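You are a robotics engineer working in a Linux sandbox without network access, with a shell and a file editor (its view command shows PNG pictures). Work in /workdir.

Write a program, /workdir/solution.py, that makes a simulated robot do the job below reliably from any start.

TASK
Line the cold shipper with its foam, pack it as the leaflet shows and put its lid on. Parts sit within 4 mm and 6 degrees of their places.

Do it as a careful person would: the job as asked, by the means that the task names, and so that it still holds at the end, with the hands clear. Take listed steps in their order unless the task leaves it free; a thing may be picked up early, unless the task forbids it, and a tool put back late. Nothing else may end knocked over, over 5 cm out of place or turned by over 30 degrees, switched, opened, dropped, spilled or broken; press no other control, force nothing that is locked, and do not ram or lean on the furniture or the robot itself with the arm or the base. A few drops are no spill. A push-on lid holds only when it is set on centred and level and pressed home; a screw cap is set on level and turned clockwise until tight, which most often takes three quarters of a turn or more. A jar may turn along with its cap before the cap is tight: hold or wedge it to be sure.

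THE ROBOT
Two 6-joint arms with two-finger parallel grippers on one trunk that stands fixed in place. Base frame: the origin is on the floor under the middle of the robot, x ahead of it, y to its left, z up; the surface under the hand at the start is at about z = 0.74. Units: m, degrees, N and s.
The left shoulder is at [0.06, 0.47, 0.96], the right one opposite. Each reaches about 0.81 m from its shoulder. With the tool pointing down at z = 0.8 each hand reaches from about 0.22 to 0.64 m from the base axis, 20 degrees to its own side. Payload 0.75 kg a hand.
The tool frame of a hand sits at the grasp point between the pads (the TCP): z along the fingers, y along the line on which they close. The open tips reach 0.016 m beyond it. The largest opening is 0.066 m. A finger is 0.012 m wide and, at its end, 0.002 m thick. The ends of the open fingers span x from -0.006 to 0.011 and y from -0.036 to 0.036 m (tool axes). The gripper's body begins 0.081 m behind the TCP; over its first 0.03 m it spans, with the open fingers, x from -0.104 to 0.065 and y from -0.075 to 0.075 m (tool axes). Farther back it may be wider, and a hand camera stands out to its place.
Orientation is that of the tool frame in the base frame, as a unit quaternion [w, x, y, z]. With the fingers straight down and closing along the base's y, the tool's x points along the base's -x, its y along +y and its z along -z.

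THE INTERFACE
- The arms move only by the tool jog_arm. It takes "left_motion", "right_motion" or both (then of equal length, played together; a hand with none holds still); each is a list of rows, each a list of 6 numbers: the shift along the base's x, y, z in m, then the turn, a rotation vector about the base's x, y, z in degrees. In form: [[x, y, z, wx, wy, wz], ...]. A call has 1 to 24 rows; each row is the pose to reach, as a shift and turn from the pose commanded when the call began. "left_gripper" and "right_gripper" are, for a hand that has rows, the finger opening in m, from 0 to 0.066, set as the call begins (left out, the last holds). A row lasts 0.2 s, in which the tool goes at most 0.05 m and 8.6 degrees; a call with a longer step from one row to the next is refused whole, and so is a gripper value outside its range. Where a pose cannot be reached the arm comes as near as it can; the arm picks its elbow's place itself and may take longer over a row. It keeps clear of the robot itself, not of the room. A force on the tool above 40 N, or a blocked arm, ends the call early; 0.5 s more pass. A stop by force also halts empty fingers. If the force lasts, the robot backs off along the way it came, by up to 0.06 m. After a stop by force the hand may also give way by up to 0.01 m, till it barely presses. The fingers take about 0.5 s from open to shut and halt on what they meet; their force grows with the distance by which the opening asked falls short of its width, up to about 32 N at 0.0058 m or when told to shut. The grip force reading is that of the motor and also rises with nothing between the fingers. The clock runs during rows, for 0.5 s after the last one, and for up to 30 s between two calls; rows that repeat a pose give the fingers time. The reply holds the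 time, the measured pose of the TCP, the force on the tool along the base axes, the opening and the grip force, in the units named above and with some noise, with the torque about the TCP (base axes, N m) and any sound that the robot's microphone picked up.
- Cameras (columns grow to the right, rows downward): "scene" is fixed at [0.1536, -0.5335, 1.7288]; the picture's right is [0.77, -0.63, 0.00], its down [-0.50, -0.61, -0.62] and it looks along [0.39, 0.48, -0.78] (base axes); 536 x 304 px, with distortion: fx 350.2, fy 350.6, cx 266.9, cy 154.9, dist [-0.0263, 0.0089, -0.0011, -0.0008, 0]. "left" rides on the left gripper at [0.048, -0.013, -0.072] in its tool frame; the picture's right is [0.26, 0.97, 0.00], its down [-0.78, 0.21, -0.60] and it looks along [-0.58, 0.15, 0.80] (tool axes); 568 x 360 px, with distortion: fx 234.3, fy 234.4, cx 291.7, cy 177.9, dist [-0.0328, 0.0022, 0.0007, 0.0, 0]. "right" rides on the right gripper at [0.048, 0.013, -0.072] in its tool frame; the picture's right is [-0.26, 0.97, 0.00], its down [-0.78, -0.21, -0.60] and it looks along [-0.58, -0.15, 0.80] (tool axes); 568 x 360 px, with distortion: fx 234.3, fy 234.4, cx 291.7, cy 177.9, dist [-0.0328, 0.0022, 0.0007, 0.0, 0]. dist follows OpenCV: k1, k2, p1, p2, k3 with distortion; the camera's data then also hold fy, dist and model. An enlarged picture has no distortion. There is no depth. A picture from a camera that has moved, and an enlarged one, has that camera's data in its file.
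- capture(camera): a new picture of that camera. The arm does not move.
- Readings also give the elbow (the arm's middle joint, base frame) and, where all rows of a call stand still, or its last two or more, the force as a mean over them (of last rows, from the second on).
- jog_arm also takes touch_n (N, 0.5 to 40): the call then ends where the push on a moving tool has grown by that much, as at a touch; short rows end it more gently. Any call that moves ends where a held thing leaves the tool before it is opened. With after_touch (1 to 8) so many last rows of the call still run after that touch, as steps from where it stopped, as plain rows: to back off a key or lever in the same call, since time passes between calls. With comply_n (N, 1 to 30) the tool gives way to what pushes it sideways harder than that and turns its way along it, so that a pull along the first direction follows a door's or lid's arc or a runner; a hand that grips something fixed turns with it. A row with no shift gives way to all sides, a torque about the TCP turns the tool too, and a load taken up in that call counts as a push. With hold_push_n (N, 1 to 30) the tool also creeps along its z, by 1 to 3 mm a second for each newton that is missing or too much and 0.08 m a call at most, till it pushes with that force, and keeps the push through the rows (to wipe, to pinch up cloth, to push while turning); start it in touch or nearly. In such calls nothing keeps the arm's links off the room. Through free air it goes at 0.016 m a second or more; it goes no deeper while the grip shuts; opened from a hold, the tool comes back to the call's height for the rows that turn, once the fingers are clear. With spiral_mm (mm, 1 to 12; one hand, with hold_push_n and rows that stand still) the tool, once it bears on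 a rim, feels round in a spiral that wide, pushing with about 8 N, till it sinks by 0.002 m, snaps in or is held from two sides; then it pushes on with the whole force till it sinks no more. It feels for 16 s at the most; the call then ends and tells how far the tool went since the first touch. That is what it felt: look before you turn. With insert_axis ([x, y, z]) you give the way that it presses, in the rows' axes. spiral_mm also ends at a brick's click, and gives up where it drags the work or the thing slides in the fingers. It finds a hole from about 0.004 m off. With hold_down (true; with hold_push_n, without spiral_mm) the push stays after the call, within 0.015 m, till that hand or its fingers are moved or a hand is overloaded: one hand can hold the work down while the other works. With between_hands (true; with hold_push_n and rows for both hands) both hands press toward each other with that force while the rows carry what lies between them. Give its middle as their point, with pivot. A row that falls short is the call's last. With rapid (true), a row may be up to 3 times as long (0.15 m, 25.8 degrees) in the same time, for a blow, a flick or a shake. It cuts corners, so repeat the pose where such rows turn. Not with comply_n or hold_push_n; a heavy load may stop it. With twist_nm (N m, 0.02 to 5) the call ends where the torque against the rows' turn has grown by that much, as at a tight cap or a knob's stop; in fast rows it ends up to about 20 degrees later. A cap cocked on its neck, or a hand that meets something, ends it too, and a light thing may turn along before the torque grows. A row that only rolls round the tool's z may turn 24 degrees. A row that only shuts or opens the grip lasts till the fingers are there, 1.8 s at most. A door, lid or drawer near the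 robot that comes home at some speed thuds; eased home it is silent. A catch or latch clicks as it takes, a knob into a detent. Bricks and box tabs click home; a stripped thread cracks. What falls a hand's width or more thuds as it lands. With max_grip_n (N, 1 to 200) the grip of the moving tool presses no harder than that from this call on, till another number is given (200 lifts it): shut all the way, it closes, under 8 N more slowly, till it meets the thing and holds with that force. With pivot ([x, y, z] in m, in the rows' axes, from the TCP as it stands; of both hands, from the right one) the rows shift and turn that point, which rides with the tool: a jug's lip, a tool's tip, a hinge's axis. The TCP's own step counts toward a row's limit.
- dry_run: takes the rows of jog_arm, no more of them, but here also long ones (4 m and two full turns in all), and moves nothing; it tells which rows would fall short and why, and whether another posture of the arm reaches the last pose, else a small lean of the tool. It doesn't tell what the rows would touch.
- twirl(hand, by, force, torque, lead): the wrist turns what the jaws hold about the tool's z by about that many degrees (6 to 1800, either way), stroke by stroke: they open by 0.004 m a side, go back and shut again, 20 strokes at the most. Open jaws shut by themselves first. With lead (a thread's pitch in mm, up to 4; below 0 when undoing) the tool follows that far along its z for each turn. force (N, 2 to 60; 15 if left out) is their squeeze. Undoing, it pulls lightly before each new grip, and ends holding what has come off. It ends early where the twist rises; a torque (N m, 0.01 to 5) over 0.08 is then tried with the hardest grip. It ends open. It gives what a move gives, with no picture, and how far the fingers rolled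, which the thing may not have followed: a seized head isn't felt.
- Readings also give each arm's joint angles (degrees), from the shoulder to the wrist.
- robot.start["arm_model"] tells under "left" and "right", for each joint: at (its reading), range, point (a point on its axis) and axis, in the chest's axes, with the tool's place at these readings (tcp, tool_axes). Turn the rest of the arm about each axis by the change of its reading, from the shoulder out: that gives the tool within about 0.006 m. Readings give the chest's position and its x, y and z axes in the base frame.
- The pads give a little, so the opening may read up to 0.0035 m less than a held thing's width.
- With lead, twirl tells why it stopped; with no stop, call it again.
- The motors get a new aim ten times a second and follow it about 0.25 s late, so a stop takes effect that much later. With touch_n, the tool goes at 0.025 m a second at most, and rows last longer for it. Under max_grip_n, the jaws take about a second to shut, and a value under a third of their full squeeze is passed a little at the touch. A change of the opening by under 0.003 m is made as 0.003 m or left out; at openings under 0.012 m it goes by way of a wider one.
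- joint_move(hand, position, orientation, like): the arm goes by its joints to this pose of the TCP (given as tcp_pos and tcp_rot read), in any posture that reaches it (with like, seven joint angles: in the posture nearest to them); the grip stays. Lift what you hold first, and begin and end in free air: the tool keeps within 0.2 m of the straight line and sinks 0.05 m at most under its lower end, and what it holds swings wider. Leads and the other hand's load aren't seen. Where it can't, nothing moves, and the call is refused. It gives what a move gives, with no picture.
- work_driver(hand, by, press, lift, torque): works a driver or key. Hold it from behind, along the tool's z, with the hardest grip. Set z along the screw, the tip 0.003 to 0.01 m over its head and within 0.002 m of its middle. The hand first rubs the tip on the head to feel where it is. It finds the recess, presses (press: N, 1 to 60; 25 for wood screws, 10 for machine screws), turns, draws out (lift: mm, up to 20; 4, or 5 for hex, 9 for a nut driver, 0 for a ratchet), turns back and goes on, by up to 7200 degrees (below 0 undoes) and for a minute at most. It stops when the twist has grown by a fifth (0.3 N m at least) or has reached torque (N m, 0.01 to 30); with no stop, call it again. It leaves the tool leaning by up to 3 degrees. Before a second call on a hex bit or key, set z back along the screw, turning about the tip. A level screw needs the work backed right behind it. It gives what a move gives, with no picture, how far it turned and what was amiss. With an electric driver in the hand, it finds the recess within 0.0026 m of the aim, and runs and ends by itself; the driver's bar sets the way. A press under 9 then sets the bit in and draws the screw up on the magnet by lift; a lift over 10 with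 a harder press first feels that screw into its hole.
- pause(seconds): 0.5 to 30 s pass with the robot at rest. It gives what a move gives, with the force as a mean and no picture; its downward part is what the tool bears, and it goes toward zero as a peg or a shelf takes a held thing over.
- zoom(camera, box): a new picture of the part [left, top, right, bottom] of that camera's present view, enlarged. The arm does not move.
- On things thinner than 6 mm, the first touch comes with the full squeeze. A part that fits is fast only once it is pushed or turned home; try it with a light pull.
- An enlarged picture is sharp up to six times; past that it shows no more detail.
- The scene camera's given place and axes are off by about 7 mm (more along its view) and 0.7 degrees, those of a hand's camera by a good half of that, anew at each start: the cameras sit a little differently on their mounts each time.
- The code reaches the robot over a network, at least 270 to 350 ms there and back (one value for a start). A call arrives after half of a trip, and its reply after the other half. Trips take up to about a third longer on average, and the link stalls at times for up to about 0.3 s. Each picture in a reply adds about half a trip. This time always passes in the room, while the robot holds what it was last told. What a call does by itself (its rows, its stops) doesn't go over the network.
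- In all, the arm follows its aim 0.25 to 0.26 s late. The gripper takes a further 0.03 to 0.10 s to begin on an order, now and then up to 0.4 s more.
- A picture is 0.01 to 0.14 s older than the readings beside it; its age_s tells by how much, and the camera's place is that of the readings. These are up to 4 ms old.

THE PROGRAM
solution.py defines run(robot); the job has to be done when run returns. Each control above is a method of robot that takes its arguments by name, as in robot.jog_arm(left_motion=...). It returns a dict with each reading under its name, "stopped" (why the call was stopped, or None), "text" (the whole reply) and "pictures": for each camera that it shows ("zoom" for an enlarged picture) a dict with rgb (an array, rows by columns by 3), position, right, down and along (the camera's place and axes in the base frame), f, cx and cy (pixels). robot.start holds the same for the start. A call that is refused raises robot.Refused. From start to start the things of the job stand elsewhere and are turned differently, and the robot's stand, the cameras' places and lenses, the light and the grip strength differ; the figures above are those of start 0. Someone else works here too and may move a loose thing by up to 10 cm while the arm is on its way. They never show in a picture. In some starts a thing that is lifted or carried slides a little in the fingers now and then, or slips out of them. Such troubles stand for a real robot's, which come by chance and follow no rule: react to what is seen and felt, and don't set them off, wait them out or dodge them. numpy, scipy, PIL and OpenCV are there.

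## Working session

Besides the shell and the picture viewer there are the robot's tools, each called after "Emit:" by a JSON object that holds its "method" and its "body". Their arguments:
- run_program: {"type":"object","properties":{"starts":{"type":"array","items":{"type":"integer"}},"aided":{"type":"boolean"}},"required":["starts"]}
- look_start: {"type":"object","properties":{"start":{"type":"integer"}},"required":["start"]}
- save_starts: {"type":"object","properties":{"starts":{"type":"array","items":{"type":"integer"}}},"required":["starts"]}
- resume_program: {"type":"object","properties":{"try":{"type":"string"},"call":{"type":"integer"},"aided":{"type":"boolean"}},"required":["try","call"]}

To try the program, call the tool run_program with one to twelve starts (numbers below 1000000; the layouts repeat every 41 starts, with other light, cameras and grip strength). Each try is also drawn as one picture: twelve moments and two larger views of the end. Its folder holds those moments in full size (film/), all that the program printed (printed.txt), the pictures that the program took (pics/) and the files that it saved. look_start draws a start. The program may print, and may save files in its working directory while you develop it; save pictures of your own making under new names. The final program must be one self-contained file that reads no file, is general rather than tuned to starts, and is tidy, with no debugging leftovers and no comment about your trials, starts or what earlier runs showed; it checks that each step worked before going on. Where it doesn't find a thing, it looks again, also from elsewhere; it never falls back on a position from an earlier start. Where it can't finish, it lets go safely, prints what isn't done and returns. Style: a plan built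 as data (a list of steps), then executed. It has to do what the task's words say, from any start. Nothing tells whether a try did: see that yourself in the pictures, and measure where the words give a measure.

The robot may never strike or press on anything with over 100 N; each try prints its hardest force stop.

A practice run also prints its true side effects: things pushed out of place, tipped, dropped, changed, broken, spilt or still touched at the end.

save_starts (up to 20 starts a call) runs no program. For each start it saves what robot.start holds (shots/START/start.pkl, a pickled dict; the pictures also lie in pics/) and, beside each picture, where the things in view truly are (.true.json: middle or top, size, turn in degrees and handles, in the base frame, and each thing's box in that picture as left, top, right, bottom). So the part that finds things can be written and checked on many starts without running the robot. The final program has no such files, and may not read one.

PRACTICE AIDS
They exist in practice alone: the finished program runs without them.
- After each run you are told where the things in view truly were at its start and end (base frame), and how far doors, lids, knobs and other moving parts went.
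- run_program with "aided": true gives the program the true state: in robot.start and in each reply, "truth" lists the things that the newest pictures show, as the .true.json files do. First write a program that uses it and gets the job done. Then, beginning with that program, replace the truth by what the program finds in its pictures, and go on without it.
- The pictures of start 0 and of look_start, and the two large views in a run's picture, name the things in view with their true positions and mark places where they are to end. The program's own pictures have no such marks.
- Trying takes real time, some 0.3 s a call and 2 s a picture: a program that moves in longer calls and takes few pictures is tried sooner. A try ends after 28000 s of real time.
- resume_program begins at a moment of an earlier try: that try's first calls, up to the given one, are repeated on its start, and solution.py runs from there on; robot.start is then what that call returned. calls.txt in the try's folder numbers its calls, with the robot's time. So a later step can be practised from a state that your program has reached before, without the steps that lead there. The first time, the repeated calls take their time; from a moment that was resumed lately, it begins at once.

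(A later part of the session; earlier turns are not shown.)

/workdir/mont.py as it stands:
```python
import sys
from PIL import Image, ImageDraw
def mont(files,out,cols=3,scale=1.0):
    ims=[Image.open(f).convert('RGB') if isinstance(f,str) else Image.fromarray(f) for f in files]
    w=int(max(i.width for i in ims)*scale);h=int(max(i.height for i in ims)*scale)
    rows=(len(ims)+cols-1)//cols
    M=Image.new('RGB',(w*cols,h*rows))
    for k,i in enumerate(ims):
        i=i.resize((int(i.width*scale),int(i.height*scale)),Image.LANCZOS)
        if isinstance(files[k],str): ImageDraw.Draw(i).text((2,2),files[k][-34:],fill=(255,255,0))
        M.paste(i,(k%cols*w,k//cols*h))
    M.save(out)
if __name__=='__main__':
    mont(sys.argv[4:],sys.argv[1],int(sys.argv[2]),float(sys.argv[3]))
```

Emit:
{"method": "run_program", "body": {"starts": [4101,4390,4680,4971,5259,5549,5838,6126,6416,6705,6994,7284]}}

```text
start 4101: the program ran to its end; ended at 812 s after 536 calls; force stops 0; side effects: none; picture: runs/039_start4101/film.png
truly, at the start (base frame, m): cold shipper middle [0.416, 0.098, 0.781], turned 56.0 degrees; foam floor pad middle [0.354, 0.376, 0.784], turned -95.0 degrees; long foam panel middle [0.59, 0.38, 0.788], turned -90.0 degrees; short foam panel middle [0.48, 0.444, 0.788], turned -90.0 degrees; ice brick middle [0.492, -0.088, 0.784], turned -119.0 degrees; frozen pesto jar middle [0.611, -0.024, 0.781], turned -63.0 degrees; long foam panel middle [0.535, 0.38, 0.788], turned -90.0 degrees; short foam panel middle [0.48, 0.316, 0.788], turned -90.0 degrees; ice brick middle [0.384, -0.104, 0.784], turned -90.0 degrees; frozen pesto jar middle [0.296, -0.229, 0.781], turned 20.0 degrees; shipper lid middle [0.618, -0.291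, 0.768], turned 27.0 degrees
truly, at the end (base frame, m): cold shipper middle [0.314, 0.069, 0.781], turned 86.0 degrees; foam floor pad middle [0.315, 0.069, 0.788], turned -94.0 degrees; long foam panel middle [0.374, 0.064, 0.804], turned -94.0 degrees; short foam panel middle [0.308, -0.037, 0.804], turned -4.0 degrees; ice brick middle [0.31, -0.011, 0.8], turned -94.0 degrees; frozen pesto jar middle [0.312, 0.033, 0.797], turned 24.0 degrees; long foam panel middle [0.255, 0.073, 0.804], turned -94.0 degrees; short foam panel middle [0.322, 0.174, 0.804], turned -4.0 degrees; ice brick middle [0.32, 0.149, 0.8], turned -94.0 degrees; frozen pesto jar middle [0.317, 0.105, 0.797], turned 84.0 degrees; shipper lid middle [0.315, 0.069, 0.852], turned 86.0 degrees; frozen sausage stromboli middle [0.475, -0.458, 0.756], turned -87.0 degrees; brown pizza box lid flap middle [0.43, -0.542, 0.741], turned to 0.0 degrees (shut 90.0, open 0.0)
truly, parts that move: brown pizza box lid flap turns from 90 (shut) to 0 (open) degrees: 0 at the start, 0 to 0 on the way, 0 at the end; brown pizza box left lid wing turns from 90 (shut) to 0 (open) degrees: 0 at the start, 0 to 0 on the way, 0 at the end; brown pizza box lid turns from 90 (shut) to 0 (open) degrees: -0 at the start, -0 to -0 on the way, -0 at the end; brown pizza box left back ear turns from 90 (shut) to 0 (open) degrees: 0 at the start, 0 to 0 on the way, 0 at the end; brown pizza box back wall turns from 90 (shut) to 0 (open) degrees: -0 at the start, -0 to -0 on the way, -0 at the end; brown pizza box left side turns from 90 (shut) to 0 (open) degrees: 0 at the start, 0 to 0 on the way, 0 at the end; brown pizza box right lid wing turns from 90 (shut) to 0 (open) degrees: 0 at the start, 0 to 0 on the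 way, 0 at the end
done: lay the floor pad in (0.7 mm and 0.2 degrees off)
done: stand the first long panel in (0.6 mm and 0.5 degrees off)
done: stand the second long panel in (0.6 mm and 0.4 degrees off)
done: stand the first short panel in (1.0 mm and 0.3 degrees off)
done: stand the second short panel in (1.1 mm and 0.6 degrees off)
done: put the first ice brick in its slot (0.4 mm and 0.3 degrees off)
done: put the second ice brick in its slot (1.1 mm and 0.4 degrees off)
done: put the first jar in its pocket (1.0 mm and 0.7 degrees off)
done: put the second jar in its pocket (0.2 mm and 0.5 degrees off)
done: put the lid on (1.0 mm and 0.1 degrees off)

start 4390: the program ran to its end; ended at 789 s after 511 calls; force stops 0; side effects: none; picture: runs/039_start4390/film.png
truly, at the start (base frame, m): cold shipper middle [0.411, 0.14, 0.781], turned 164.0 degrees; foam floor pad middle [0.332, 0.392, 0.784], turned -88.0 degrees; long foam panel middle [0.59, 0.38, 0.788], turned -90.0 degrees; short foam panel middle [0.48, 0.444, 0.788], turned -90.0 degrees; ice brick middle [0.348, -0.061, 0.784], turned -97.0 degrees; frozen pesto jar middle [0.407, -0.272, 0.781], turned -75.0 degrees; long foam panel middle [0.535, 0.38, 0.788], turned -90.0 degrees; short foam panel middle [0.48, 0.316, 0.788], turned -90.0 degrees; ice brick middle [0.385, -0.15, 0.784], turned -108.0 degrees; frozen pesto jar middle [0.309, -0.264, 0.781], turned 174.0 degrees; shipper lid middle [0.545, -0.145, 0.768], turned -89.0 degrees; cold shipper leaflet middle [0.741, 0.067, 0.873], turned -92.0 degrees
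truly, at the end (base frame, m): cold shipper middle [0.325, 0.04, 0.781], turned 90.0 degrees; foam floor pad middle [0.326, 0.04, 0.788], turned 90.0 degrees; long foam panel middle [0.265, 0.04, 0.804], turned -90.0 degrees; short foam panel middle [0.325, 0.145, 0.804], turned -180.0 degrees; ice brick middle [0.328, -0.04, 0.8], turned -90.0 degrees; frozen pesto jar middle [0.325, 0.076, 0.797], turned 17.0 degrees; long foam panel middle [0.386, 0.041, 0.804], turned -90.0 degrees; short foam panel middle [0.328, -0.065, 0.804], turned -180.0 degrees; ice brick middle [0.327, 0.12, 0.8], turned -90.0 degrees; frozen pesto jar middle [0.326, 0.004, 0.797], turned -92.0 degrees; shipper lid middle [0.326, 0.039, 0.852], turned -90.0 degrees; frozen sausage stromboli middle [0.475, -0.458, 0.756], turned -87.0 degrees; brown pizza box lid flap middle [0.43, -0.542, 0.741], turned to 0.0 degrees (shut 90.0, open 0.0)
truly, parts that move: brown pizza box lid flap turns from 90 (shut) to 0 (open) degrees: 0 at the start, 0 to 0 on the way, 0 at the end; brown pizza box left lid wing turns from 90 (shut) to 0 (open) degrees: 0 at the start, 0 to 0 on the way, 0 at the end; brown pizza box lid turns from 90 (shut) to 0 (open) degrees: -0 at the start, -0 to -0 on the way, -0 at the end; brown pizza box right lid wing turns from 90 (shut) to 0 (open) degrees: 0 at the start, 0 to 0 on the way, 0 at the end; brown pizza box left back ear turns from 90 (shut) to 0 (open) degrees: 0 at the start, 0 to 0 on the way, 0 at the end; brown pizza box back wall turns from 90 (shut) to 0 (open) degrees: -0 at the start, -0 to -0 on the way, -0 at the end; brown pizza box left side turns from 90 (shut) to 0 (open) degrees: 0 at the start, 0 to 0 on the way, 0 at the end
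done: lay the floor pad in (0.7 mm and 0.3 degrees off)
done: stand the first long panel in (0.6 mm and 0.5 degrees off)
done: stand the second long panel in (1.2 mm and 0.2 degrees off)
done: stand the first short panel in (1.4 mm and 0.3 degrees off)
done: stand the second short panel in (0.7 mm and 0.2 degrees off)
done: put the first ice brick in its slot (1.5 mm and 0.2 degrees off)
done: put the second ice brick in its slot (1.5 mm and 0.4 degrees off)
done: put the first jar in its pocket (0.5 mm and 0.3 degrees off)
done: put the second jar in its pocket (0.7 mm and 1.3 degrees off)
done: put the lid on (1.1 mm and 0.1 degrees off)

start 4680: the program ran to its end; ended at 945 s after 595 calls; force stops 0; side effects: none; picture: runs/039_start4680/film.png
truly, at the start (base frame, m): cold shipper middle [0.474, 0.114, 0.781], turned 146.0 degrees; foam floor pad middle [0.356, 0.392, 0.784], turned -82.0 degrees; long foam panel middle [0.59, 0.38, 0.788], turned -90.0 degrees; short foam panel middle [0.48, 0.444, 0.788], turned -90.0 degrees; ice brick middle [0.311, -0.099, 0.784], turned -99.0 degrees; frozen pesto jar middle [0.551, -0.069, 0.781], turned 167.0 degrees; long foam panel middle [0.535, 0.38, 0.788], turned -90.0 degrees; short foam panel middle [0.48, 0.316, 0.788], turned -90.0 degrees; ice brick middle [0.45, -0.134, 0.784], turned -102.0 degrees; frozen pesto jar middle [0.392, -0.341, 0.781], turned 101.0 degrees; shipper lid middle [0.623, -0.302, 0.768], turned -166.0 degrees
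truly, at the end (base frame, m): cold shipper middle [0.352, 0.087, 0.781], turned 72.0 degrees; foam floor pad middle [0.353, 0.086, 0.788], turned -108.0 degrees; long foam panel middle [0.296, 0.105, 0.804], turned -109.0 degrees; short foam panel middle [0.386, 0.187, 0.804], turned -18.0 degrees; ice brick middle [0.328, 0.01, 0.8], turned -108.0 degrees; frozen pesto jar middle [0.341, 0.053, 0.797], turned -126.0 degrees; long foam panel middle [0.409, 0.068, 0.804], turned -108.0 degrees; short foam panel middle [0.319, -0.013, 0.804], turned -18.0 degrees; ice brick middle [0.378, 0.162, 0.8], turned 72.0 degrees; frozen pesto jar middle [0.364, 0.12, 0.797], turned 85.0 degrees; shipper lid middle [0.351, 0.086, 0.852], turned -108.0 degrees; frozen sausage stromboli middle [0.475, -0.458, 0.756], turned -87.0 degrees
truly, parts that move: brown pizza box lid flap turns from 90 (shut) to 0 (open) degrees: 0 at the start, 0 to 0 on the way, 0 at the end; brown pizza box left lid wing turns from 90 (shut) to 0 (open) degrees: 0 at the start, 0 to 0 on the way, 0 at the end; brown pizza box lid turns from 90 (shut) to 0 (open) degrees: -0 at the start, -0 to -0 on the way, -0 at the end; brown pizza box back wall turns from 90 (shut) to 0 (open) degrees: -0 at the start, -0 to -0 on the way, -0 at the end; brown pizza box right lid wing turns from 90 (shut) to 0 (open) degrees: 0 at the start, 0 to 0 on the way, 0 at the end
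trouble: stopped in row 5 (left hand): the held thing left the tool; the commanded pose is now the measured one
done: lay the floor pad in (0.8 mm and 0.1 degrees off)
done: stand the first long panel in (0.6 mm and 0.6 degrees off)
done: stand the second long panel in (0.5 mm and 0.5 degrees off)
done: stand the first short panel in (0.8 mm and 0.5 degrees off)
done: stand the second short panel in (1.1 mm and 0.2 degrees off)
done: put the first ice brick in its slot (1.4 mm and 0.3 degrees off)
done: put the second ice brick in its slot (1.1 mm and 0.2 degrees off)
done: put the first jar in its pocket (0.6 mm and 0.5 degrees off)
done: put the second jar in its pocket (1.0 mm and 1.3 degrees off)
done: put the lid on (1.3 mm and 0.4 degrees off)

start 4971: the program ran to its end; ended at 755 s after 417 calls; force stops 0; side effects: none; picture: runs/039_start4971/film.png
truly, at the start (base frame, m): cold shipper middle [0.409, 0.047, 0.781], turned -62.0 degrees; foam floor pad middle [0.372, 0.346, 0.784], turned -89.0 degrees; long foam panel middle [0.59, 0.33, 0.788], turned -90.0 degrees; short foam panel middle [0.48, 0.394, 0.788], turned -90.0 degrees; ice brick middle [0.304, -0.14, 0.784], turned -74.0 degrees; frozen pesto jar middle [0.336, -0.28, 0.781], turned -148.0 degrees; long foam panel middle [0.535, 0.33, 0.788], turned -90.0 degrees; short foam panel middle [0.48, 0.266, 0.788], turned -90.0 degrees; ice brick middle [0.328, -0.203, 0.784], turned -95.0 degrees; frozen pesto jar middle [0.356, -0.408, 0.781], turned 38.0 degrees; shipper lid middle [0.561, -0.304, 0.768], turned -117.0 degrees
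truly, at the end (base frame, m): cold shipper middle [0.33, 0.096, 0.781], turned -94.0 degrees; foam floor pad middle [0.331, 0.097, 0.788], turned -94.0 degrees; long foam panel middle [0.269, 0.1, 0.804], turned -94.0 degrees; short foam panel middle [0.337, 0.202, 0.804], turned -4.0 degrees; ice brick middle [0.335, 0.177, 0.8], turned -93.0 degrees; frozen pesto jar middle [0.336, -0.28, 0.781], turned -148.0 degrees; long foam panel middle [0.39, 0.093, 0.804], turned -94.0 degrees; short foam panel middle [0.325, -0.01, 0.804], turned -4.0 degrees; ice brick middle [0.328, 0.047, 0.783], turned -94.0 degrees; frozen pesto jar middle [0.356, -0.408, 0.781], turned 38.0 degrees; shipper lid middle [0.561, -0.304, 0.768], turned -117.0 degrees
truly, parts that move: brown pizza box lid flap turns from 90 (shut) to 0 (open) degrees: 0 at the start, 0 to 0 on the way, 0 at the end; brown pizza box left lid wing turns from 90 (shut) to 0 (open) degrees: 0 at the start, 0 to 0 on the way, 0 at the end; brown pizza box lid turns from 90 (shut) to 0 (open) degrees: -0 at the start, -0 to -0 on the way, -0 at the end; brown pizza box left back ear turns from 90 (shut) to 0 (open) degrees: 0 at the start, 0 to 0 on the way, 0 at the end; brown pizza box back wall turns from 90 (shut) to 0 (open) degrees: -0 at the start, -0 to -0 on the way, -0 at the end
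trouble: stopped in row 7 (right hand): the held thing left the tool; the commanded pose is now the measured one
trouble: the ice brick has been moved
trouble: no hand can bring the ice brick to its seat
trouble: no hand can bring the ice brick to its seat
trouble: no hand can bring the ice brick to its seat
trouble: no hand can bring the ice brick to its seat
done: lay the floor pad in (1.1 mm and 0.1 degrees off)
done: stand the first long panel in (1.1 mm and 0.2 degrees off)
done: stand the second long panel in (0.4 mm and 0.7 degrees off)
done: stand the first short panel in (1.7 mm and 0.1 degrees off)
done: stand the second short panel in (0.6 mm and 0.6 degrees off)
NOT done: put the first ice brick in its slot
done: put the second ice brick in its slot (1.5 mm and 0.2 degrees off)
NOT done: put the first jar in its pocket
NOT done: put the second jar in its pocket
NOT done: put the lid on

start 5259: the program ran to its end; ended at 871 s after 562 calls; force stops 0; side effects: none; picture: runs/039_start5259/film.png
truly, at the start (base frame, m): cold shipper middle [0.579, 0.085, 0.781], turned 87.0 degrees; foam floor pad middle [0.385, 0.35, 0.784], turned -95.0 degrees; long foam panel middle [0.64, 0.38, 0.788], turned -90.0 degrees; short foam panel middle [0.53, 0.444, 0.788], turned -90.0 degrees; ice brick middle [0.443, -0.083, 0.784], turned -80.0 degrees; frozen pesto jar middle [0.318, -0.127, 0.781], turned 112.0 degrees; long foam panel middle [0.585, 0.38, 0.788], turned -90.0 degrees; short foam panel middle [0.53, 0.316, 0.788], turned -90.0 degrees; ice brick middle [0.446, -0.21, 0.784], turned -100.0 degrees; frozen pesto jar middle [0.403, -0.007, 0.781], turned -161.0 degrees; shipper lid middle [0.585, -0.218, 0.768],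 turned -93.0 degrees
truly, at the end (base frame, m): cold shipper middle [0.416, 0.207, 0.781], turned 117.0 degrees; shipper lid middle [0.415, 0.207, 0.852], turned -63.0 degrees
truly, parts that move: brown pizza box lid flap turns from 90 (shut) to 0 (open) degrees: 0 at the start, 0 to 0 on the way, 0 at the end; brown pizza box left lid wing turns from 90 (shut) to 0 (open) degrees: 0 at the start, 0 to 0 on the way, 0 at the end; brown pizza box lid turns from 90 (shut) to 0 (open) degrees: -0 at the start, -0 to -0 on the way, -0 at the end; brown pizza box left back ear turns from 90 (shut) to 0 (open) degrees: 0 at the start, 0 to 0 on the way, 0 at the end; brown pizza box left side turns from 90 (shut) to 0 (open) degrees: 0 at the start, 0 to 0 on the way, 0 at the end; brown pizza box back wall turns from 90 (shut) to 0 (open) degrees: -0 at the start, -0 to -0 on the way, -0 at the end; brown pizza box right lid wing turns from 90 (shut) to 0 (open) degrees: 0 at the start, 0 to 0 on the way, 0 at the end
trouble: the shipper lid has been moved
done: lay the floor pad in (0.7 mm and 0.0 degrees off)
done: stand the first long panel in (0.7 mm and 0.2 degrees off)
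done: stand the second long panel in (1.3 mm and 0.7 degrees off)
done: stand the first short panel in (0.8 mm and 0.4 degrees off)
done: stand the second short panel in (2.0 mm and 0.4 degrees off)
done: put the first ice brick in its slot (1.1 mm and 0.9 degrees off)
done: put the second ice brick in its slot (1.3 mm and 0.7 degrees off)
done: put the first jar in its pocket (0.7 mm and 0.5 degrees off)
done: put the second jar in its pocket (0.9 mm and 1.4 degrees off)
done: put the lid on (1.1 mm and 0.2 degrees off)

start 5549: the program ran to its end; ended at 971 s after 569 calls; force stops 0; side effects: none; picture: runs/039_start5549/film.png
truly, at the start (base frame, m): cold shipper middle [0.457, 0.083, 0.781], turned -106.0 degrees; foam floor pad middle [0.406, 0.408, 0.784], turned 79.0 degrees; long foam panel middle [0.64, 0.38, 0.788], turned -90.0 degrees; short foam panel middle [0.53, 0.444, 0.788], turned -90.0 degrees; ice brick middle [0.416, -0.098, 0.784], turned -72.0 degrees; frozen pesto jar middle [0.371, -0.238, 0.781], turned -114.0 degrees; long foam panel middle [0.585, 0.38, 0.788], turned -90.0 degrees; short foam panel middle [0.53, 0.316, 0.788], turned -90.0 degrees; ice brick middle [0.436, -0.168, 0.784], turned -86.0 degrees; frozen pesto jar middle [0.376, -0.348, 0.781], turned 141.0 degrees; shipper lid middle [0.58, -0.239, 0.768], turned -94.0 degrees
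truly, at the end (base frame, m): cold shipper middle [0.397, 0.114, 0.781], turned -106.0 degrees; foam floor pad middle [0.398, 0.115, 0.788], turned 74.0 degrees; long foam panel middle [0.455, 0.098, 0.804], turned -106.0 degrees; short foam panel middle [0.369, 0.014, 0.804], turned -16.0 degrees; frozen pesto jar middle [0.408, 0.15, 0.797], turned -125.0 degrees; long foam panel middle [0.341, 0.132, 0.804], turned -106.0 degrees; ice brick middle [0.376, 0.037, 0.8], turned -106.0 degrees; frozen pesto jar middle [0.388, 0.081, 0.797], turned 117.0 degrees; shipper lid middle [0.398, 0.114, 0.852], turned -106.0 degrees
truly, parts that move: brown pizza box lid flap turns from 90 (shut) to 0 (open) degrees: 0 at the start, 0 to 0 on the way, 0 at the end; brown pizza box left lid wing turns from 90 (shut) to 0 (open) degrees: 0 at the start, 0 to 0 on the way, 0 at the end; brown pizza box left back ear turns from 90 (shut) to 0 (open) degrees: 0 at the start, 0 to 0 on the way, 0 at the end; brown pizza box lid turns from 90 (shut) to 0 (open) degrees: -0 at the start, -0 to -0 on the way, -0 at the end; brown pizza box left side turns from 90 (shut) to 0 (open) degrees: 0 at the start, 0 to 0 on the way, 0 at the end; brown pizza box back wall turns from 90 (shut) to 0 (open) degrees: -0 at the start, -0 to -0 on the way, -0 at the end; brown pizza box right lid wing turns from 90 (shut) to 0 (open) degrees: 0 at the start, 0 to 0 on the way, 0 at the end
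trouble: the pesto jar has been moved
trouble: the pesto jar has been moved
done: lay the floor pad in (0.3 mm and 0.2 degrees off)
done: stand the first long panel in (0.5 mm and 0.8 degrees off)
done: stand the second long panel in (0.5 mm and 0.7 degrees off)
done: stand the first short panel in (0.4 mm and 0.8 degrees off)
done: stand the second short panel in (0.9 mm and 1.0 degrees off)
done: put the first ice brick in its slot (0.9 mm and 0.8 degrees off)
done: put the second ice brick in its slot (0.6 mm and 0.6 degrees off)
done: put the first jar in its pocket (1.6 mm and 0.8 degrees off)
done: put the second jar in its pocket (1.0 mm and 1.1 degrees off)
done: put the lid on (0.4 mm and 0.5 degrees off)

start 5838: the program ran to its end; ended at 722 s after 472 calls; force stops 0; side effects: none; picture: runs/039_start5838/film.png
truly, at the start (base frame, m): cold shipper middle [0.458, 0.01, 0.781], turned 25.0 degrees; foam floor pad middle [0.342, 0.26, 0.784], turned -91.0 degrees; long foam panel middle [0.59, 0.28, 0.788], turned -90.0 degrees; short foam panel middle [0.48, 0.344, 0.788], turned -90.0 degrees; ice brick middle [0.448, -0.156, 0.784], turned -122.0 degrees; frozen pesto jar middle [0.339, -0.369, 0.781], turned -60.0 degrees; long foam panel middle [0.535, 0.28, 0.788], turned -90.0 degrees; short foam panel middle [0.48, 0.216, 0.788], turned -90.0 degrees; ice brick middle [0.307, -0.191, 0.784], turned -75.0 degrees; frozen pesto jar middle [0.391, -0.477, 0.781], turned 63.0 degrees; shipper lid middle [0.692, -0.282, 0.768], turned 169.0 degrees; cold shipper leaflet middle [0.789, 0.076, 0.873], turned -88.0 degrees
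truly, at the end (base frame, m): cold shipper middle [0.367, -0.009, 0.781], turned -4.0 degrees; foam floor pad middle [0.368, -0.009, 0.788], turned 176.0 degrees; long foam panel middle [0.363, -0.069, 0.804], turned -5.0 degrees; short foam panel middle [0.262, -0.002, 0.804], turned -95.0 degrees; ice brick middle [0.448, -0.014, 0.8], turned 176.0 degrees; frozen pesto jar middle [0.404, -0.01, 0.797], turned -131.0 degrees; long foam panel middle [0.372, 0.05, 0.804], turned -4.0 degrees; short foam panel middle [0.473, -0.019, 0.804], turned -95.0 degrees; ice brick middle [0.288, -0.002, 0.8], turned -4.0 degrees; frozen pesto jar middle [0.331, -0.007, 0.797], turned 62.0 degrees; shipper lid middle [0.368, -0.01, 0.852], turned 176.0 degrees; frozen sausage stromboli middle [0.475, -0.558, 0.756], turned -87.0 degrees; brown pizza box lid flap middle [0.43, -0.642, 0.741], turned to 0.0 degrees (shut 90.0, open 0.0)
truly, parts that move: brown pizza box lid flap turns from 90 (shut) to 0 (open) degrees: 0 at the start, 0 to 0 on the way, 0 at the end; brown pizza box left lid wing turns from 90 (shut) to 0 (open) degrees: 0 at the start, 0 to 0 on the way, 0 at the end; brown pizza box lid turns from 90 (shut) to 0 (open) degrees: -0 at the start, -0 to -0 on the way, -0 at the end; brown pizza box left back ear turns from 90 (shut) to 0 (open) degrees: 0 at the start, 0 to 0 on the way, 0 at the end; brown pizza box right lid wing turns from 90 (shut) to 0 (open) degrees: 0 at the start, 0 to 0 on the way, 0 at the end
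trouble: the cold shipper has been moved
done: lay the floor pad in (1.2 mm and 0.2 degrees off)
done: stand the first long panel in (1.2 mm and 0.1 degrees off)
done: stand the second long panel in (0.8 mm and 0.5 degrees off)
done: stand the first short panel in (1.1 mm and 0.1 degrees off)
done: stand the second short panel in (0.6 mm and 0.5 degrees off)
done: put the first ice brick in its slot (1.3 mm and 0.5 degrees off)
done: put the second ice brick in its slot (0.9 mm and 0.2 degrees off)
done: put the first jar in its pocket (1.2 mm and 1.0 degrees off)
done: put the second jar in its pocket (1.0 mm and 1.0 degrees off)
done: put the lid on (1.1 mm and 0.3 degrees off)

start 6126: the program ran to its end; ended at 1156 s after 708 calls; force stops 0; side effects: none; picture: runs/039_start6126/film.png
truly, at the start (base frame, m): cold shipper middle [0.54, 0.075, 0.781], turned -167.0 degrees; foam floor pad middle [0.412, 0.323, 0.784], turned -86.0 degrees; long foam panel middle [0.64, 0.38, 0.788], turned -90.0 degrees; short foam panel middle [0.53, 0.444, 0.788], turned -90.0 degrees; ice brick middle [0.441, -0.102, 0.784], turned -79.0 degrees; frozen pesto jar middle [0.42, -0.228, 0.781], turned -4.0 degrees; long foam panel middle [0.585, 0.38, 0.788], turned -90.0 degrees; short foam panel middle [0.53, 0.316, 0.788], turned -90.0 degrees; ice brick middle [0.423, -0.167, 0.784], turned -98.0 degrees; frozen pesto jar middle [0.429, -0.375, 0.781], turned 171.0 degrees; shipper lid middle [0.583, -0.194, 0.768], turned -85.0 degrees
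truly, at the end (base frame, m): cold shipper middle [0.407, 0.093, 0.781], turned 178.0 degrees; shipper lid middle [0.408, 0.092, 0.852], turned -1.0 degrees; frozen sausage stromboli middle [0.525, -0.458, 0.756], turned -87.0 degrees
truly, parts that move: brown pizza box lid flap turns from 90 (shut) to 0 (open) degrees: 0 at the start, 0 to 0 on the way, 0 at the end; brown pizza box left lid wing turns from 90 (shut) to 0 (open) degrees: 0 at the start, 0 to 0 on the way, 0 at the end; brown pizza box lid turns from 90 (shut) to 0 (open) degrees: -0 at the start, -0 to -0 on the way, -0 at the end; brown pizza box left back ear turns from 90 (shut) to 0 (open) degrees: 0 at the start, 0 to 0 on the way, 0 at the end; brown pizza box left side turns from 90 (shut) to 0 (open) degrees: 0 at the start, 0 to 0 on the way, 0 at the end; brown pizza box back wall turns from 90 (shut) to 0 (open) degrees: -0 at the start, -0 to -0 on the way, -0 at the end; brown pizza box right lid wing turns from 90 (shut) to 0 (open) degrees: 0 at the start, 0 to 0 on the way, 0 at the end
trouble: stopped in row 5 (left hand): the held thing left the tool; the commanded pose is now the measured one
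done: lay the floor pad in (0.4 mm and 0.3 degrees off)
done: stand the first long panel in (0.5 mm and 0.3 degrees off)
done: stand the second long panel in (0.8 mm and 0.1 degrees off)
done: stand the first short panel in (1.5 mm and 0.2 degrees off)
done: stand the second short panel in (0.5 mm and 0.5 degrees off)
done: put the first ice brick in its slot (0.9 mm and 0.7 degrees off)
done: put the second ice brick in its slot (1.1 mm and 0.2 degrees off)
done: put the first jar in its pocket (1.3 mm and 0.8 degrees off)
done: put the second jar in its pocket (1.1 mm and 1.5 degrees off)
done: put the lid on (0.7 mm and 0.2 degrees off)

start 6416: the program ran to its end; ended at 770 s after 491 calls; force stops 0; side effects: none; picture: runs/039_start6416/film.png
truly, at the start (base frame, m): cold shipper middle [0.456, 0.164, 0.781], turned -10.0 degrees; foam floor pad middle [0.311, 0.455, 0.784], turned -87.0 degrees; long foam panel middle [0.54, 0.43, 0.788], turned -90.0 degrees; short foam panel middle [0.43, 0.494, 0.788], turned -90.0 degrees; ice brick middle [0.341, -0.042, 0.784], turned -65.0 degrees; frozen pesto jar middle [0.37, -0.182, 0.781], turned -49.0 degrees; long foam panel middle [0.485, 0.43, 0.788], turned -90.0 degrees; short foam panel middle [0.43, 0.366, 0.788], turned -90.0 degrees; ice brick middle [0.387, -0.101, 0.784], turned -93.0 degrees; frozen pesto jar middle [0.292, -0.325, 0.781], turned 27.0 degrees; shipper lid middle [0.583, -0.188, 0.768], turned 167.0 degrees; cold shipper leaflet middle [0.718, 0.179, 0.873], turned -87.0 degrees
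truly, at the end (base frame, m): cold shipper middle [0.325, -0.025, 0.781], turned 6.0 degrees; foam floor pad middle [0.325, -0.025, 0.788], turned -174.0 degrees; long foam panel middle [0.331, -0.085, 0.804], turned 6.0 degrees; short foam panel middle [0.221, -0.037, 0.804], turned 96.0 degrees; ice brick middle [0.405, -0.017, 0.8], turned 6.0 degrees; frozen pesto jar middle [0.362, -0.022, 0.797], turned -49.0 degrees; long foam panel middle [0.319, 0.035, 0.804], turned 6.0 degrees; short foam panel middle [0.43, -0.015, 0.804], turned -84.0 degrees; ice brick middle [0.246, -0.034, 0.8], turned -174.0 degrees; frozen pesto jar middle [0.29, -0.03, 0.797], turned 37.0 degrees; shipper lid middle [0.325, -0.026, 0.852], turned -174.0 degrees; frozen sausage stromboli middle [0.425, -0.408, 0.756], turned -87.0 degrees; brown pizza box lid flap middle [0.38, -0.492, 0.741], turned to 0.0 degrees (shut 90.0, open 0.0); brown pizza box left lid wing middle [0.264, -0.61, 0.741], turned to 0.0 degrees (shut 90.0, open 0.0); brown pizza box lid middle [0.38, -0.613, 0.741], turned to -0.0 degrees (shut 90.0, open 0.0); brown pizza box right lid wing middle [0.496, -0.61, 0.741], turned to 0.0 degrees (shut 90.0, open 0.0)
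truly, parts that move: brown pizza box lid flap turns from 90 (shut) to 0 (open) degrees: 0 at the start, 0 to 0 on the way, 0 at the end; brown pizza box left lid wing turns from 90 (shut) to 0 (open) degrees: 0 at the start, 0 to 0 on the way, 0 at the end; brown pizza box lid turns from 90 (shut) to 0 (open) degrees: -0 at the start, -0 to -0 on the way, -0 at the end; brown pizza box right lid wing turns from 90 (shut) to 0 (open) degrees: 0 at the start, 0 to 0 on the way, 0 at the end; brown pizza box left back ear turns from 90 (shut) to 0 (open) degrees: 0 at the start, 0 to 0 on the way, 0 at the end; brown pizza box back wall turns from 90 (shut) to 0 (open) degrees: -0 at the start, -0 to -0 on the way, -0 at the end; brown pizza box left side turns from 90 (shut) to 0 (open) degrees: 0 at the start, 0 to 0 on the way, 0 at the end
done: lay the floor pad in (0.5 mm and 0.2 degrees off)
done: stand the first long panel in (1.0 mm and 0.1 degrees off)
done: stand the second long panel in (0.6 mm and 0.8 degrees off)
done: stand the first short panel in (0.6 mm and 1.4 degrees off)
done: stand the second short panel in (0.8 mm and 1.0 degrees off)
done: put the first ice brick in its slot (0.8 mm and 0.6 degrees off)
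done: put the second ice brick in its slot (0.9 mm and 0.3 degrees off)
done: put the first jar in its pocket (1.1 mm and 0.8 degrees off)
done: put the second jar in its pocket (0.6 mm and 1.1 degrees off)
done: put the lid on (0.6 mm and 0.2 degrees off)

start 6705: the program ran to its end; ended at 802 s after 493 calls; force stops 0; side effects: none; picture: runs/039_start6705/film.png
truly, at the start (base frame, m): cold shipper middle [0.445, 0.029, 0.781], turned 180.0 degrees; foam floor pad middle [0.339, 0.234, 0.784], turned -92.0 degrees; long foam panel middle [0.59, 0.33, 0.788], turned -90.0 degrees; short foam panel middle [0.48, 0.394, 0.788], turned -90.0 degrees; ice brick middle [0.362, -0.163, 0.784], turned -98.0 degrees; frozen pesto jar middle [0.373, -0.32, 0.781], turned -88.0 degrees; long foam panel middle [0.535, 0.33, 0.788], turned -90.0 degrees; short foam panel middle [0.48, 0.266, 0.788], turned -90.0 degrees; ice brick middle [0.351, -0.217, 0.784], turned -86.0 degrees; frozen pesto jar middle [0.334, -0.464, 0.781], turned 87.0 degrees; shipper lid middle [0.538, -0.247, 0.768], turned -114.0 degrees
truly, at the end (base frame, m): cold shipper middle [0.359, 0.003, 0.781], turned 179.0 degrees; foam floor pad middle [0.359, 0.004, 0.788], turned 179.0 degrees; long foam panel middle [0.357, -0.055, 0.804], turned -1.0 degrees; short foam panel middle [0.253, 0.006, 0.804], turned -91.0 degrees; long foam panel middle [0.36, 0.063, 0.804], turned -1.0 degrees; short foam panel middle [0.465, 0.002, 0.804], turned -91.0 degrees; ice brick middle [0.279, 0.006, 0.8], turned -1.0 degrees; frozen pesto jar middle [0.323, 0.004, 0.797], turned 93.0 degrees; shipper lid middle [0.359, 0.002, 0.852], turned 179.0 degrees; frozen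 sausage stromboli middle [0.475, -0.508, 0.756], turned -87.0 degrees; brown pizza box lid flap middle [0.43, -0.592, 0.741], turned to 0.0 degrees (shut 90.0, open 0.0)
truly, parts that move: brown pizza box lid flap turns from 90 (shut) to 0 (open) degrees: 0 at the start, 0 to 0 on the way, 0 at the end; brown pizza box left lid wing turns from 90 (shut) to 0 (open) degrees: 0 at the start, 0 to 0 on the way, 0 at the end; brown pizza box lid turns from 90 (shut) to 0 (open) degrees: -0 at the start, -0 to -0 on the way, -0 at the end; brown pizza box left back ear turns from 90 (shut) to 0 (open) degrees: 0 at the start, 0 to 0 on the way, 0 at the end; brown pizza box back wall turns from 90 (shut) to 0 (open) degrees: -0 at the start, -0 to -0 on the way, -0 at the end; brown pizza box right lid wing turns from 90 (shut) to 0 (open) degrees: 0 at the start, 0 to 0 on the way, 0 at the end
trouble: the long foam panel is not where it was
done: lay the floor pad in (1.2 mm and 0.3 degrees off)
done: stand the first long panel in (0.2 mm and 0.0 degrees off)
done: stand the second long panel in (0.2 mm and 0.2 degrees off)
done: stand the first short panel in (1.1 mm and 0.1 degrees off)
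done: stand the second short panel in (1.1 mm and 0.3 degrees off)
done: put the first ice brick in its slot (0.9 mm and 0.9 degrees off)
done: put the second ice brick in its slot (1.0 mm and 0.8 degrees off)
done: put the first jar in its pocket (1.0 mm and 0.7 degrees off)
done: put the second jar in its pocket (1.0 mm and 0.8 degrees off)
done: put the lid on (1.0 mm and 0.5 degrees off)

start 6994: the program ran to its end; ended at 1335 s after 794 calls; force stops 0; side effects: none; picture: runs/039_start6994/film.png
truly, at the start (base frame, m): cold shipper middle [0.492, 0.079, 0.781], turned 9.0 degrees; foam floor pad middle [0.363, 0.325, 0.784], turned -92.0 degrees; long foam panel middle [0.59, 0.33, 0.788], turned -90.0 degrees; short foam panel middle [0.48, 0.394, 0.788], turned -90.0 degrees; ice brick middle [0.379, -0.113, 0.784], turned -81.0 degrees; frozen pesto jar middle [0.37, -0.327, 0.781], turned 106.0 degrees; long foam panel middle [0.535, 0.33, 0.788], turned -90.0 degrees; short foam panel middle [0.48, 0.266, 0.788], turned -90.0 degrees; ice brick middle [0.306, -0.174, 0.784], turned -78.0 degrees; frozen pesto jar middle [0.282, -0.457, 0.781], turned 81.0 degrees; shipper lid middle [0.591, -0.288, 0.768], turned -67.0 degrees
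truly, at the end (base frame, m): cold shipper middle [0.342, 0.024, 0.781], turned 9.0 degrees; foam floor pad middle [0.342, 0.024, 0.788], turned -171.0 degrees; long foam panel middle [0.351, -0.035, 0.804], turned 9.0 degrees; short foam panel middle [0.238, 0.01, 0.804], turned -81.0 degrees; ice brick middle [0.421, 0.036, 0.8], turned -172.0 degrees; frozen pesto jar middle [0.377, 0.029, 0.797], turned 124.0 degrees; long foam panel middle [0.333, 0.084, 0.804], turned 9.0 degrees; short foam panel middle [0.447, 0.042, 0.804], turned -81.0 degrees; ice brick middle [0.263, 0.012, 0.8], turned -171.0 degrees; frozen pesto jar middle [0.306, 0.018, 0.797], turned 90.0 degrees; shipper lid middle [0.305, -0.245, 0.769], turned -7.0 degrees; frozen sausage stromboli middle [0.475, -0.508, 0.756], turned -87.0 degrees; brown pizza box lid flap middle [0.43, -0.592, 0.741], turned to 0.0 degrees (shut 90.0, open 0.0)
truly, parts that move: brown pizza box lid flap turns from 90 (shut) to 0 (open) degrees: 0 at the start, 0 to 0 on the way, 0 at the end; brown pizza box left lid wing turns from 90 (shut) to 0 (open) degrees: 0 at the start, 0 to 0 on the way, 0 at the end; brown pizza box lid turns from 90 (shut) to 0 (open) degrees: -0 at the start, -0 to -0 on the way, -0 at the end; brown pizza box back wall turns from 90 (shut) to 0 (open) degrees: -0 at the start, -0 to -0 on the way, -0 at the end; brown pizza box right lid wing turns from 90 (shut) to 0 (open) degrees: 0 at the start, 0 to 0 on the way, 0 at the end; brown pizza box left back ear turns from 90 (shut) to 0 (open) degrees: 0 at the start, 0 to 0 on the way, 0 at the end
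trouble: the long foam panel is not where it was
trouble: stopped in row 19 (right hand): the held thing left the tool; the commanded pose is now the measured one
trouble: not found: shipper lid
trouble: not found: shipper lid
trouble: not found: shipper lid
trouble: not found: shipper lid
trouble: not found: shipper lid
trouble: not found: shipper lid
done: lay the floor pad in (1.0 mm and 0.2 degrees off)
done: stand the first long panel in (0.8 mm and 0.3 degrees off)
done: stand the second long panel in (0.4 mm and 0.6 degrees off)
done: stand the first short panel in (1.6 mm and 0.8 degrees off)
done: stand the second short panel in (1.1 mm and 0.4 degrees off)
done: put the first ice brick in its slot (0.9 mm and 0.5 degrees off)
done: put the second ice brick in its slot (0.7 mm and 0.1 degrees off)
done: put the first jar in its pocket (0.8 mm and 0.6 degrees off)
done: put the second jar in its pocket (1.3 mm and 0.2 degrees off)
NOT done: put the lid on

start 7284: the program ran to its end; ended at 893 s after 553 calls; force stops 0; side effects: none; picture: runs/039_start7284/film.png
truly, at the start (base frame, m): cold shipper middle [0.438, 0.153, 0.781], turned 52.0 degrees; foam floor pad middle [0.405, 0.442, 0.784], turned -89.0 degrees; long foam panel middle [0.64, 0.43, 0.788], turned -90.0 degrees; short foam panel middle [0.53, 0.494, 0.788], turned -90.0 degrees; ice brick middle [0.426, -0.058, 0.784], turned -96.0 degrees; frozen pesto jar middle [0.398, -0.33, 0.781], turned -134.0 degrees; long foam panel middle [0.585, 0.43, 0.788], turned -90.0 degrees; short foam panel middle [0.53, 0.366, 0.788], turned -90.0 degrees; ice brick middle [0.396, -0.112, 0.784], turned -89.0 degrees; frozen pesto jar middle [0.463, -0.198, 0.781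], turned -179.0 degrees; shipper lid middle [0.59, -0.16, 0.768], turned -90.0 degrees
truly, at the end (base frame, m): cold shipper middle [0.382, 0.008, 0.781], turned 83.0 degrees; foam floor pad middle [0.382, 0.008, 0.788], turned -97.0 degrees; long foam panel middle [0.442, 0.002, 0.804], turned -97.0 degrees; short foam panel middle [0.37, -0.097, 0.804], turned 173.0 degrees; ice brick middle [0.392, 0.088, 0.8], turned 83.0 degrees; frozen pesto jar middle [0.378, -0.028, 0.797], turned -90.0 degrees; long foam panel middle [0.323, 0.016, 0.804], turned -97.0 degrees; short foam panel middle [0.395, 0.113, 0.804], turned -6.0 degrees; ice brick middle [0.373, -0.071, 0.8], turned -96.0 degrees; frozen pesto jar middle [0.387, 0.043, 0.797], turned 125.0 degrees; shipper lid middle [0.382, 0.009, 0.852], turned -97.0 degrees; frozen sausage stromboli middle [0.525, -0.408, 0.756], turned -87.0 degrees; brown pizza box lid flap middle [0.48, -0.492, 0.741], turned to 0.0 degrees (shut 90.0, open 0.0); brown pizza box left lid wing middle [0.364, -0.61, 0.741], turned to 0.0 degrees (shut 90.0, open 0.0)
truly, parts that move: brown pizza box lid flap turns from 90 (shut) to 0 (open) degrees: 0 at the start, 0 to 0 on the way, 0 at the end; brown pizza box left lid wing turns from 90 (shut) to 0 (open) degrees: 0 at the start, 0 to 0 on the way, 0 at the end; brown pizza box lid turns from 90 (shut) to 0 (open) degrees: -0 at the start, -0 to -0 on the way, -0 at the end; brown pizza box left back ear turns from 90 (shut) to 0 (open) degrees: 0 at the start, 0 to 0 on the way, 0 at the end; brown pizza box left side turns from 90 (shut) to 0 (open) degrees: 0 at the start, 0 to 0 on the way, 0 at the end; brown pizza box back wall turns from 90 (shut) to 0 (open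) degrees: -0 at the start, -0 to -0 on the way, -0 at the end; brown pizza box right lid wing turns from 90 (shut) to 0 (open) degrees: 0 at the start, 0 to 0 on the way, 0 at the end
trouble: stopped in row 6 (right hand): the held thing left the tool; the commanded pose is now the measured one
done: lay the floor pad in (0.6 mm and 0.2 degrees off)
done: stand the first long panel in (0.4 mm and 1.3 degrees off)
done: stand the second long panel in (1.0 mm and 0.2 degrees off)
done: stand the first short panel in (0.6 mm and 0.4 degrees off)
done: stand the second short panel in (0.6 mm and 0.0 degrees off)
done: put the first ice brick in its slot (0.6 mm and 0.5 degrees off)
done: put the second ice brick in its slot (1.4 mm and 0.6 degrees off)
done: put the first jar in its pocket (0.3 mm and 0.2 degrees off)
done: put the second jar in its pocket (0.5 mm and 0.5 degrees off)
done: put the lid on (0.8 mm and 0.2 degrees off)
```

View /workdir/runs/039_start4971/film.png

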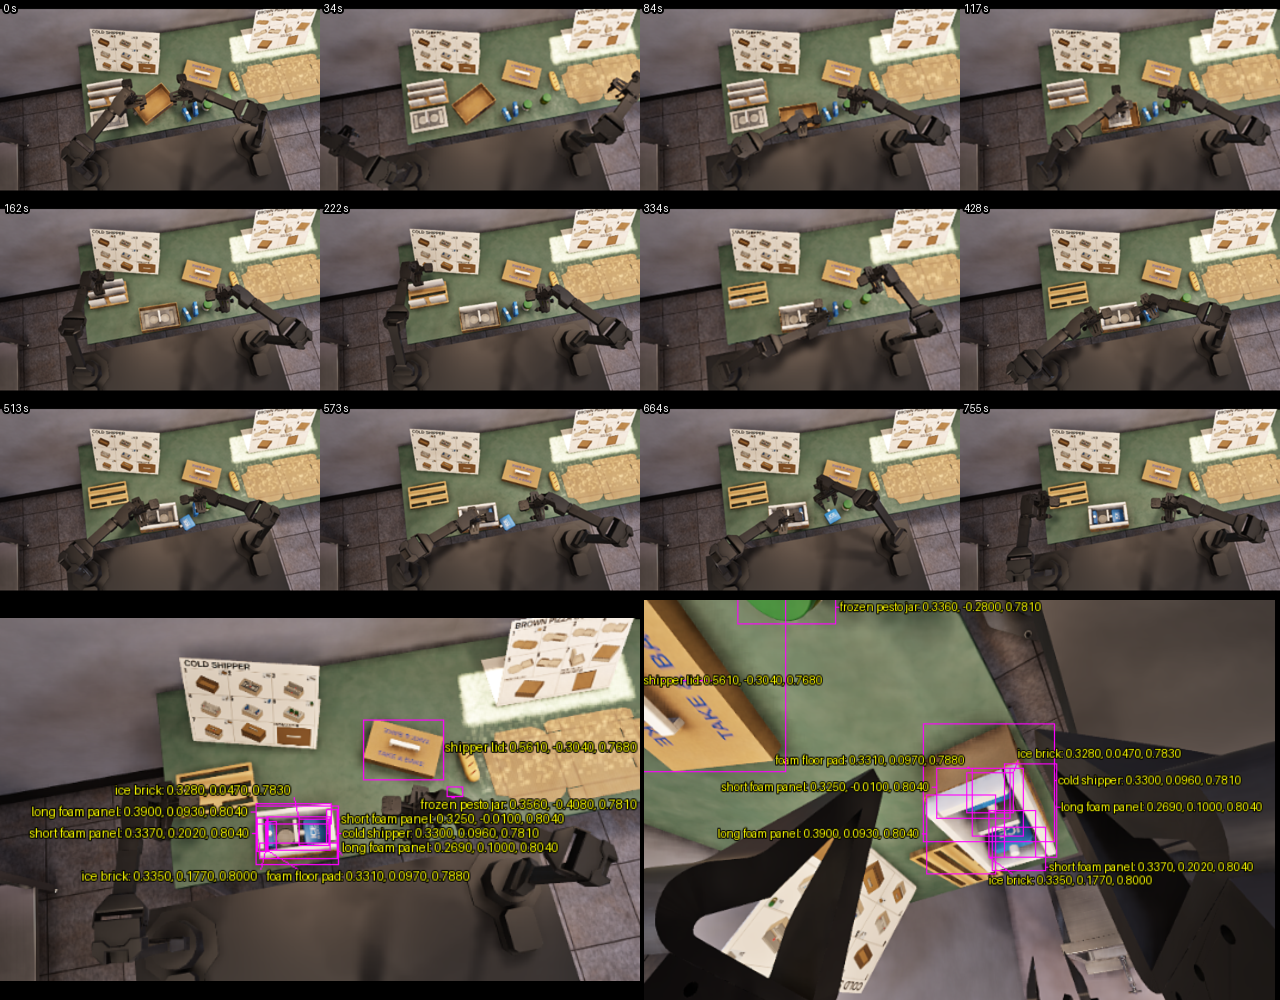

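View /workdir/runs/039_start6994/film.png

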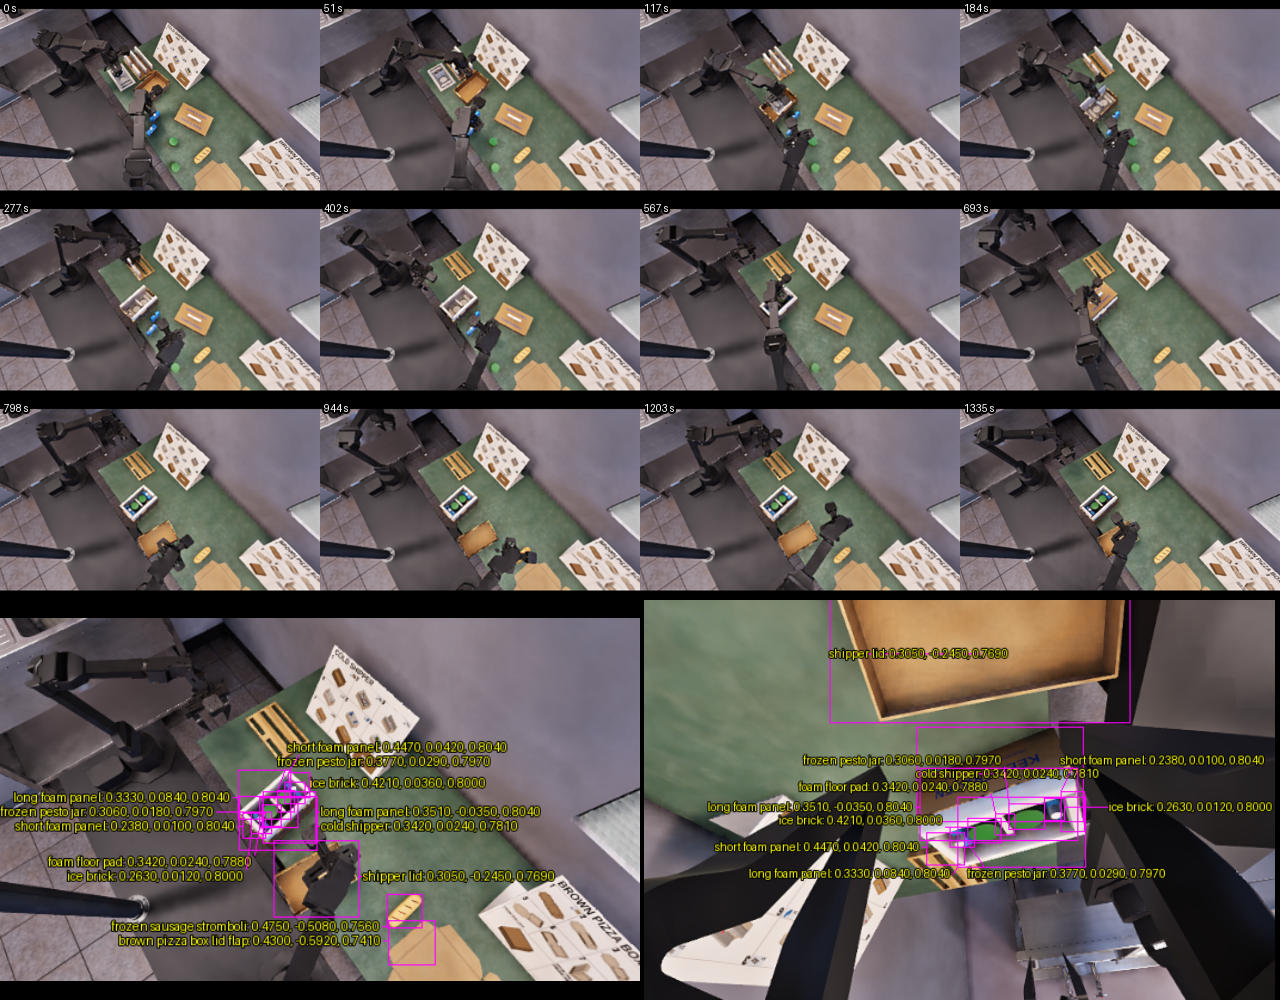

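```bash
cd /workdir; cmp solution.py old/final_a.py && echo same; for s in 4971 6994 6705; do echo "== $s"; grep "joint_move" runs/039_start$s/calls.txt | tr '\n' ';' | sed 's/ s joint_move//g' | cut -c1-400; echo; ls runs/039_start$s/pics/*scene.png | xargs -n1 basename | sed 's/_scene.png//' | tr '\n' ' '; echo; done
```

```text
same
== 4971
1 1.1;4 9.2;265 443.4;268 447.5;271 455.9;

000 009 032 057 109 156 197 245 292 313 328 371 391 416 
== 6994
1 1.1;4 9.1;434 683.5;437 692.6;452 736.3;455 740.2;457 746.9;510 834.6;513 843.0;567 932.1;570 940.5;623 1028.6;626 1037.0;678 1125.7;681 1134.1;735 1223.9;738 1232.3;

000 009 030 054 105 154 201 247 294 335 379 416 460 487 506 563 622 679 735 793 
== 6705
1 1.1;4 9.1;448 714.3;451 723.3;

000 009 031 055 110 161 206 253 299 339 385 430 472 501 
```

```bash
cd /workdir && P=runs/039_start4971/pics; ls $P/*.png | xargs -n1 basename | sed 's/.png//' | awk -F_ '$1>=385' | tr '\n' ' '; echo; sed -n '360,417p' runs/039_start4971/calls.txt | sed 's/ s / /;s/jog_arm/j/;s/capture/c/;s/zoom/z/' | tr '\n' ';'; echo; P=runs/039_start6994/pics; ls $P/*.png | xargs -n1 basename | sed 's/.png//' | awk -F_ '$1>=460 && $1<510' | tr '\n' ' '; echo; sed -n '425,458p' runs/039_start6994/calls.txt | sed 's/ s / /;s/jog_arm/j/;s/capture/c/;s/zoom/z/' | tr '\n' ';'
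```

```text
385_zoom 389_right 390_zoom 391_scene 392_left 393_right 396_right 398_right 406_right 407_zoom 408_zoom 413_right 414_zoom 415_zoom 416_scene 417_left 418_right 421_right 423_right 430_right 431_zoom 432_zoom 434_right 435_zoom 436_zoom 441_right 442_zoom 447_right 448_zoom 452_right 453_zoom 454_zoom 458_left 459_zoom 
360 639.4 j;361 641.0 j;362 643.3 j;363 643.7 c;364 644.4 z;365 644.9 z;366 656.0 j;367 659.2 j;368 661.2 j;369 661.5 c;370 662.3 z;371 663.0 z;372 663.7 c;373 664.4 c;374 664.9 c;375 667.4 j;376 669.0 j;377 669.4 c;378 671.4 j;379 671.8 c;380 673.6 j;381 675.5 j;382 680.0 j;383 682.1 j;384 685.8 j;385 689.3 j;386 689.7 c;387 690.3 z;388 690.8 z;389 693.5 j;390 693.8 c;391 694.4 z;392 695.0 z;393 697.1 j;394 699.2 j;395 701.9 j;396 702.3 c;397 702.9 z;398 704.7 j;399 706.0 j;400 707.3 j;401 709.2 j;402 709.6 c;403 710.1 z;404 711.8 j;405 713.5 j;406 715.7 j;407 716.1 c;408 716.7 z;409 717.2 z;410 724.5 j;411 730.0 j;412 735.4 j;413 735.8 c;414 736.5 z;415 747.4 j;416 752.7 j;417 754.7 j;
460_scene 461_left 462_right 465_right 467_right 473_right 474_zoom 475_zoom 487_scene 488_zoom 490_left 494_right 506_scene 507_zoom 508_zoom 509_zoom 
425 666.4 j;426 668.3 j;427 670.4 j;428 674.5 j;429 678.5 j;430 678.8 c;431 679.4 z;432 679.9 z;433 682.4 j;434 683.5 joint_move;435 687.5 j;436 691.6 j;437 692.6 joint_move;438 694.3 j;439 699.2 j;440 703.9 j;441 708.5 j;442 709.7 j;443 710.1 c;444 710.6 z;445 716.6 j;446 716.9 c;447 718.5 j;448 723.4 j;449 728.2 j;450 728.5 c;451 735.3 j;452 736.3 joint_move;453 737.5 j;454 739.1 j;455 740.2 joint_move;456 745.8 j;457 746.9 joint_move;458 748.3 j;
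```

```bash
cd /workdir && P=runs/039_start4971/pics; python3 mont.py /tmp/m1.png 4 0.55 $P/{423_right,430_right,431_zoom,432_zoom,434_right,435_zoom,441_right,442_zoom,447_right,448_zoom,452_right,453_zoom}.png; P=runs/039_start6994/pics; python3 mont.py /tmp/m2.png 4 0.55 $P/{473_right,474_zoom,475_zoom,487_scene,488_zoom,490_left,494_right,506_scene}.png
```

```text
(no output)
```

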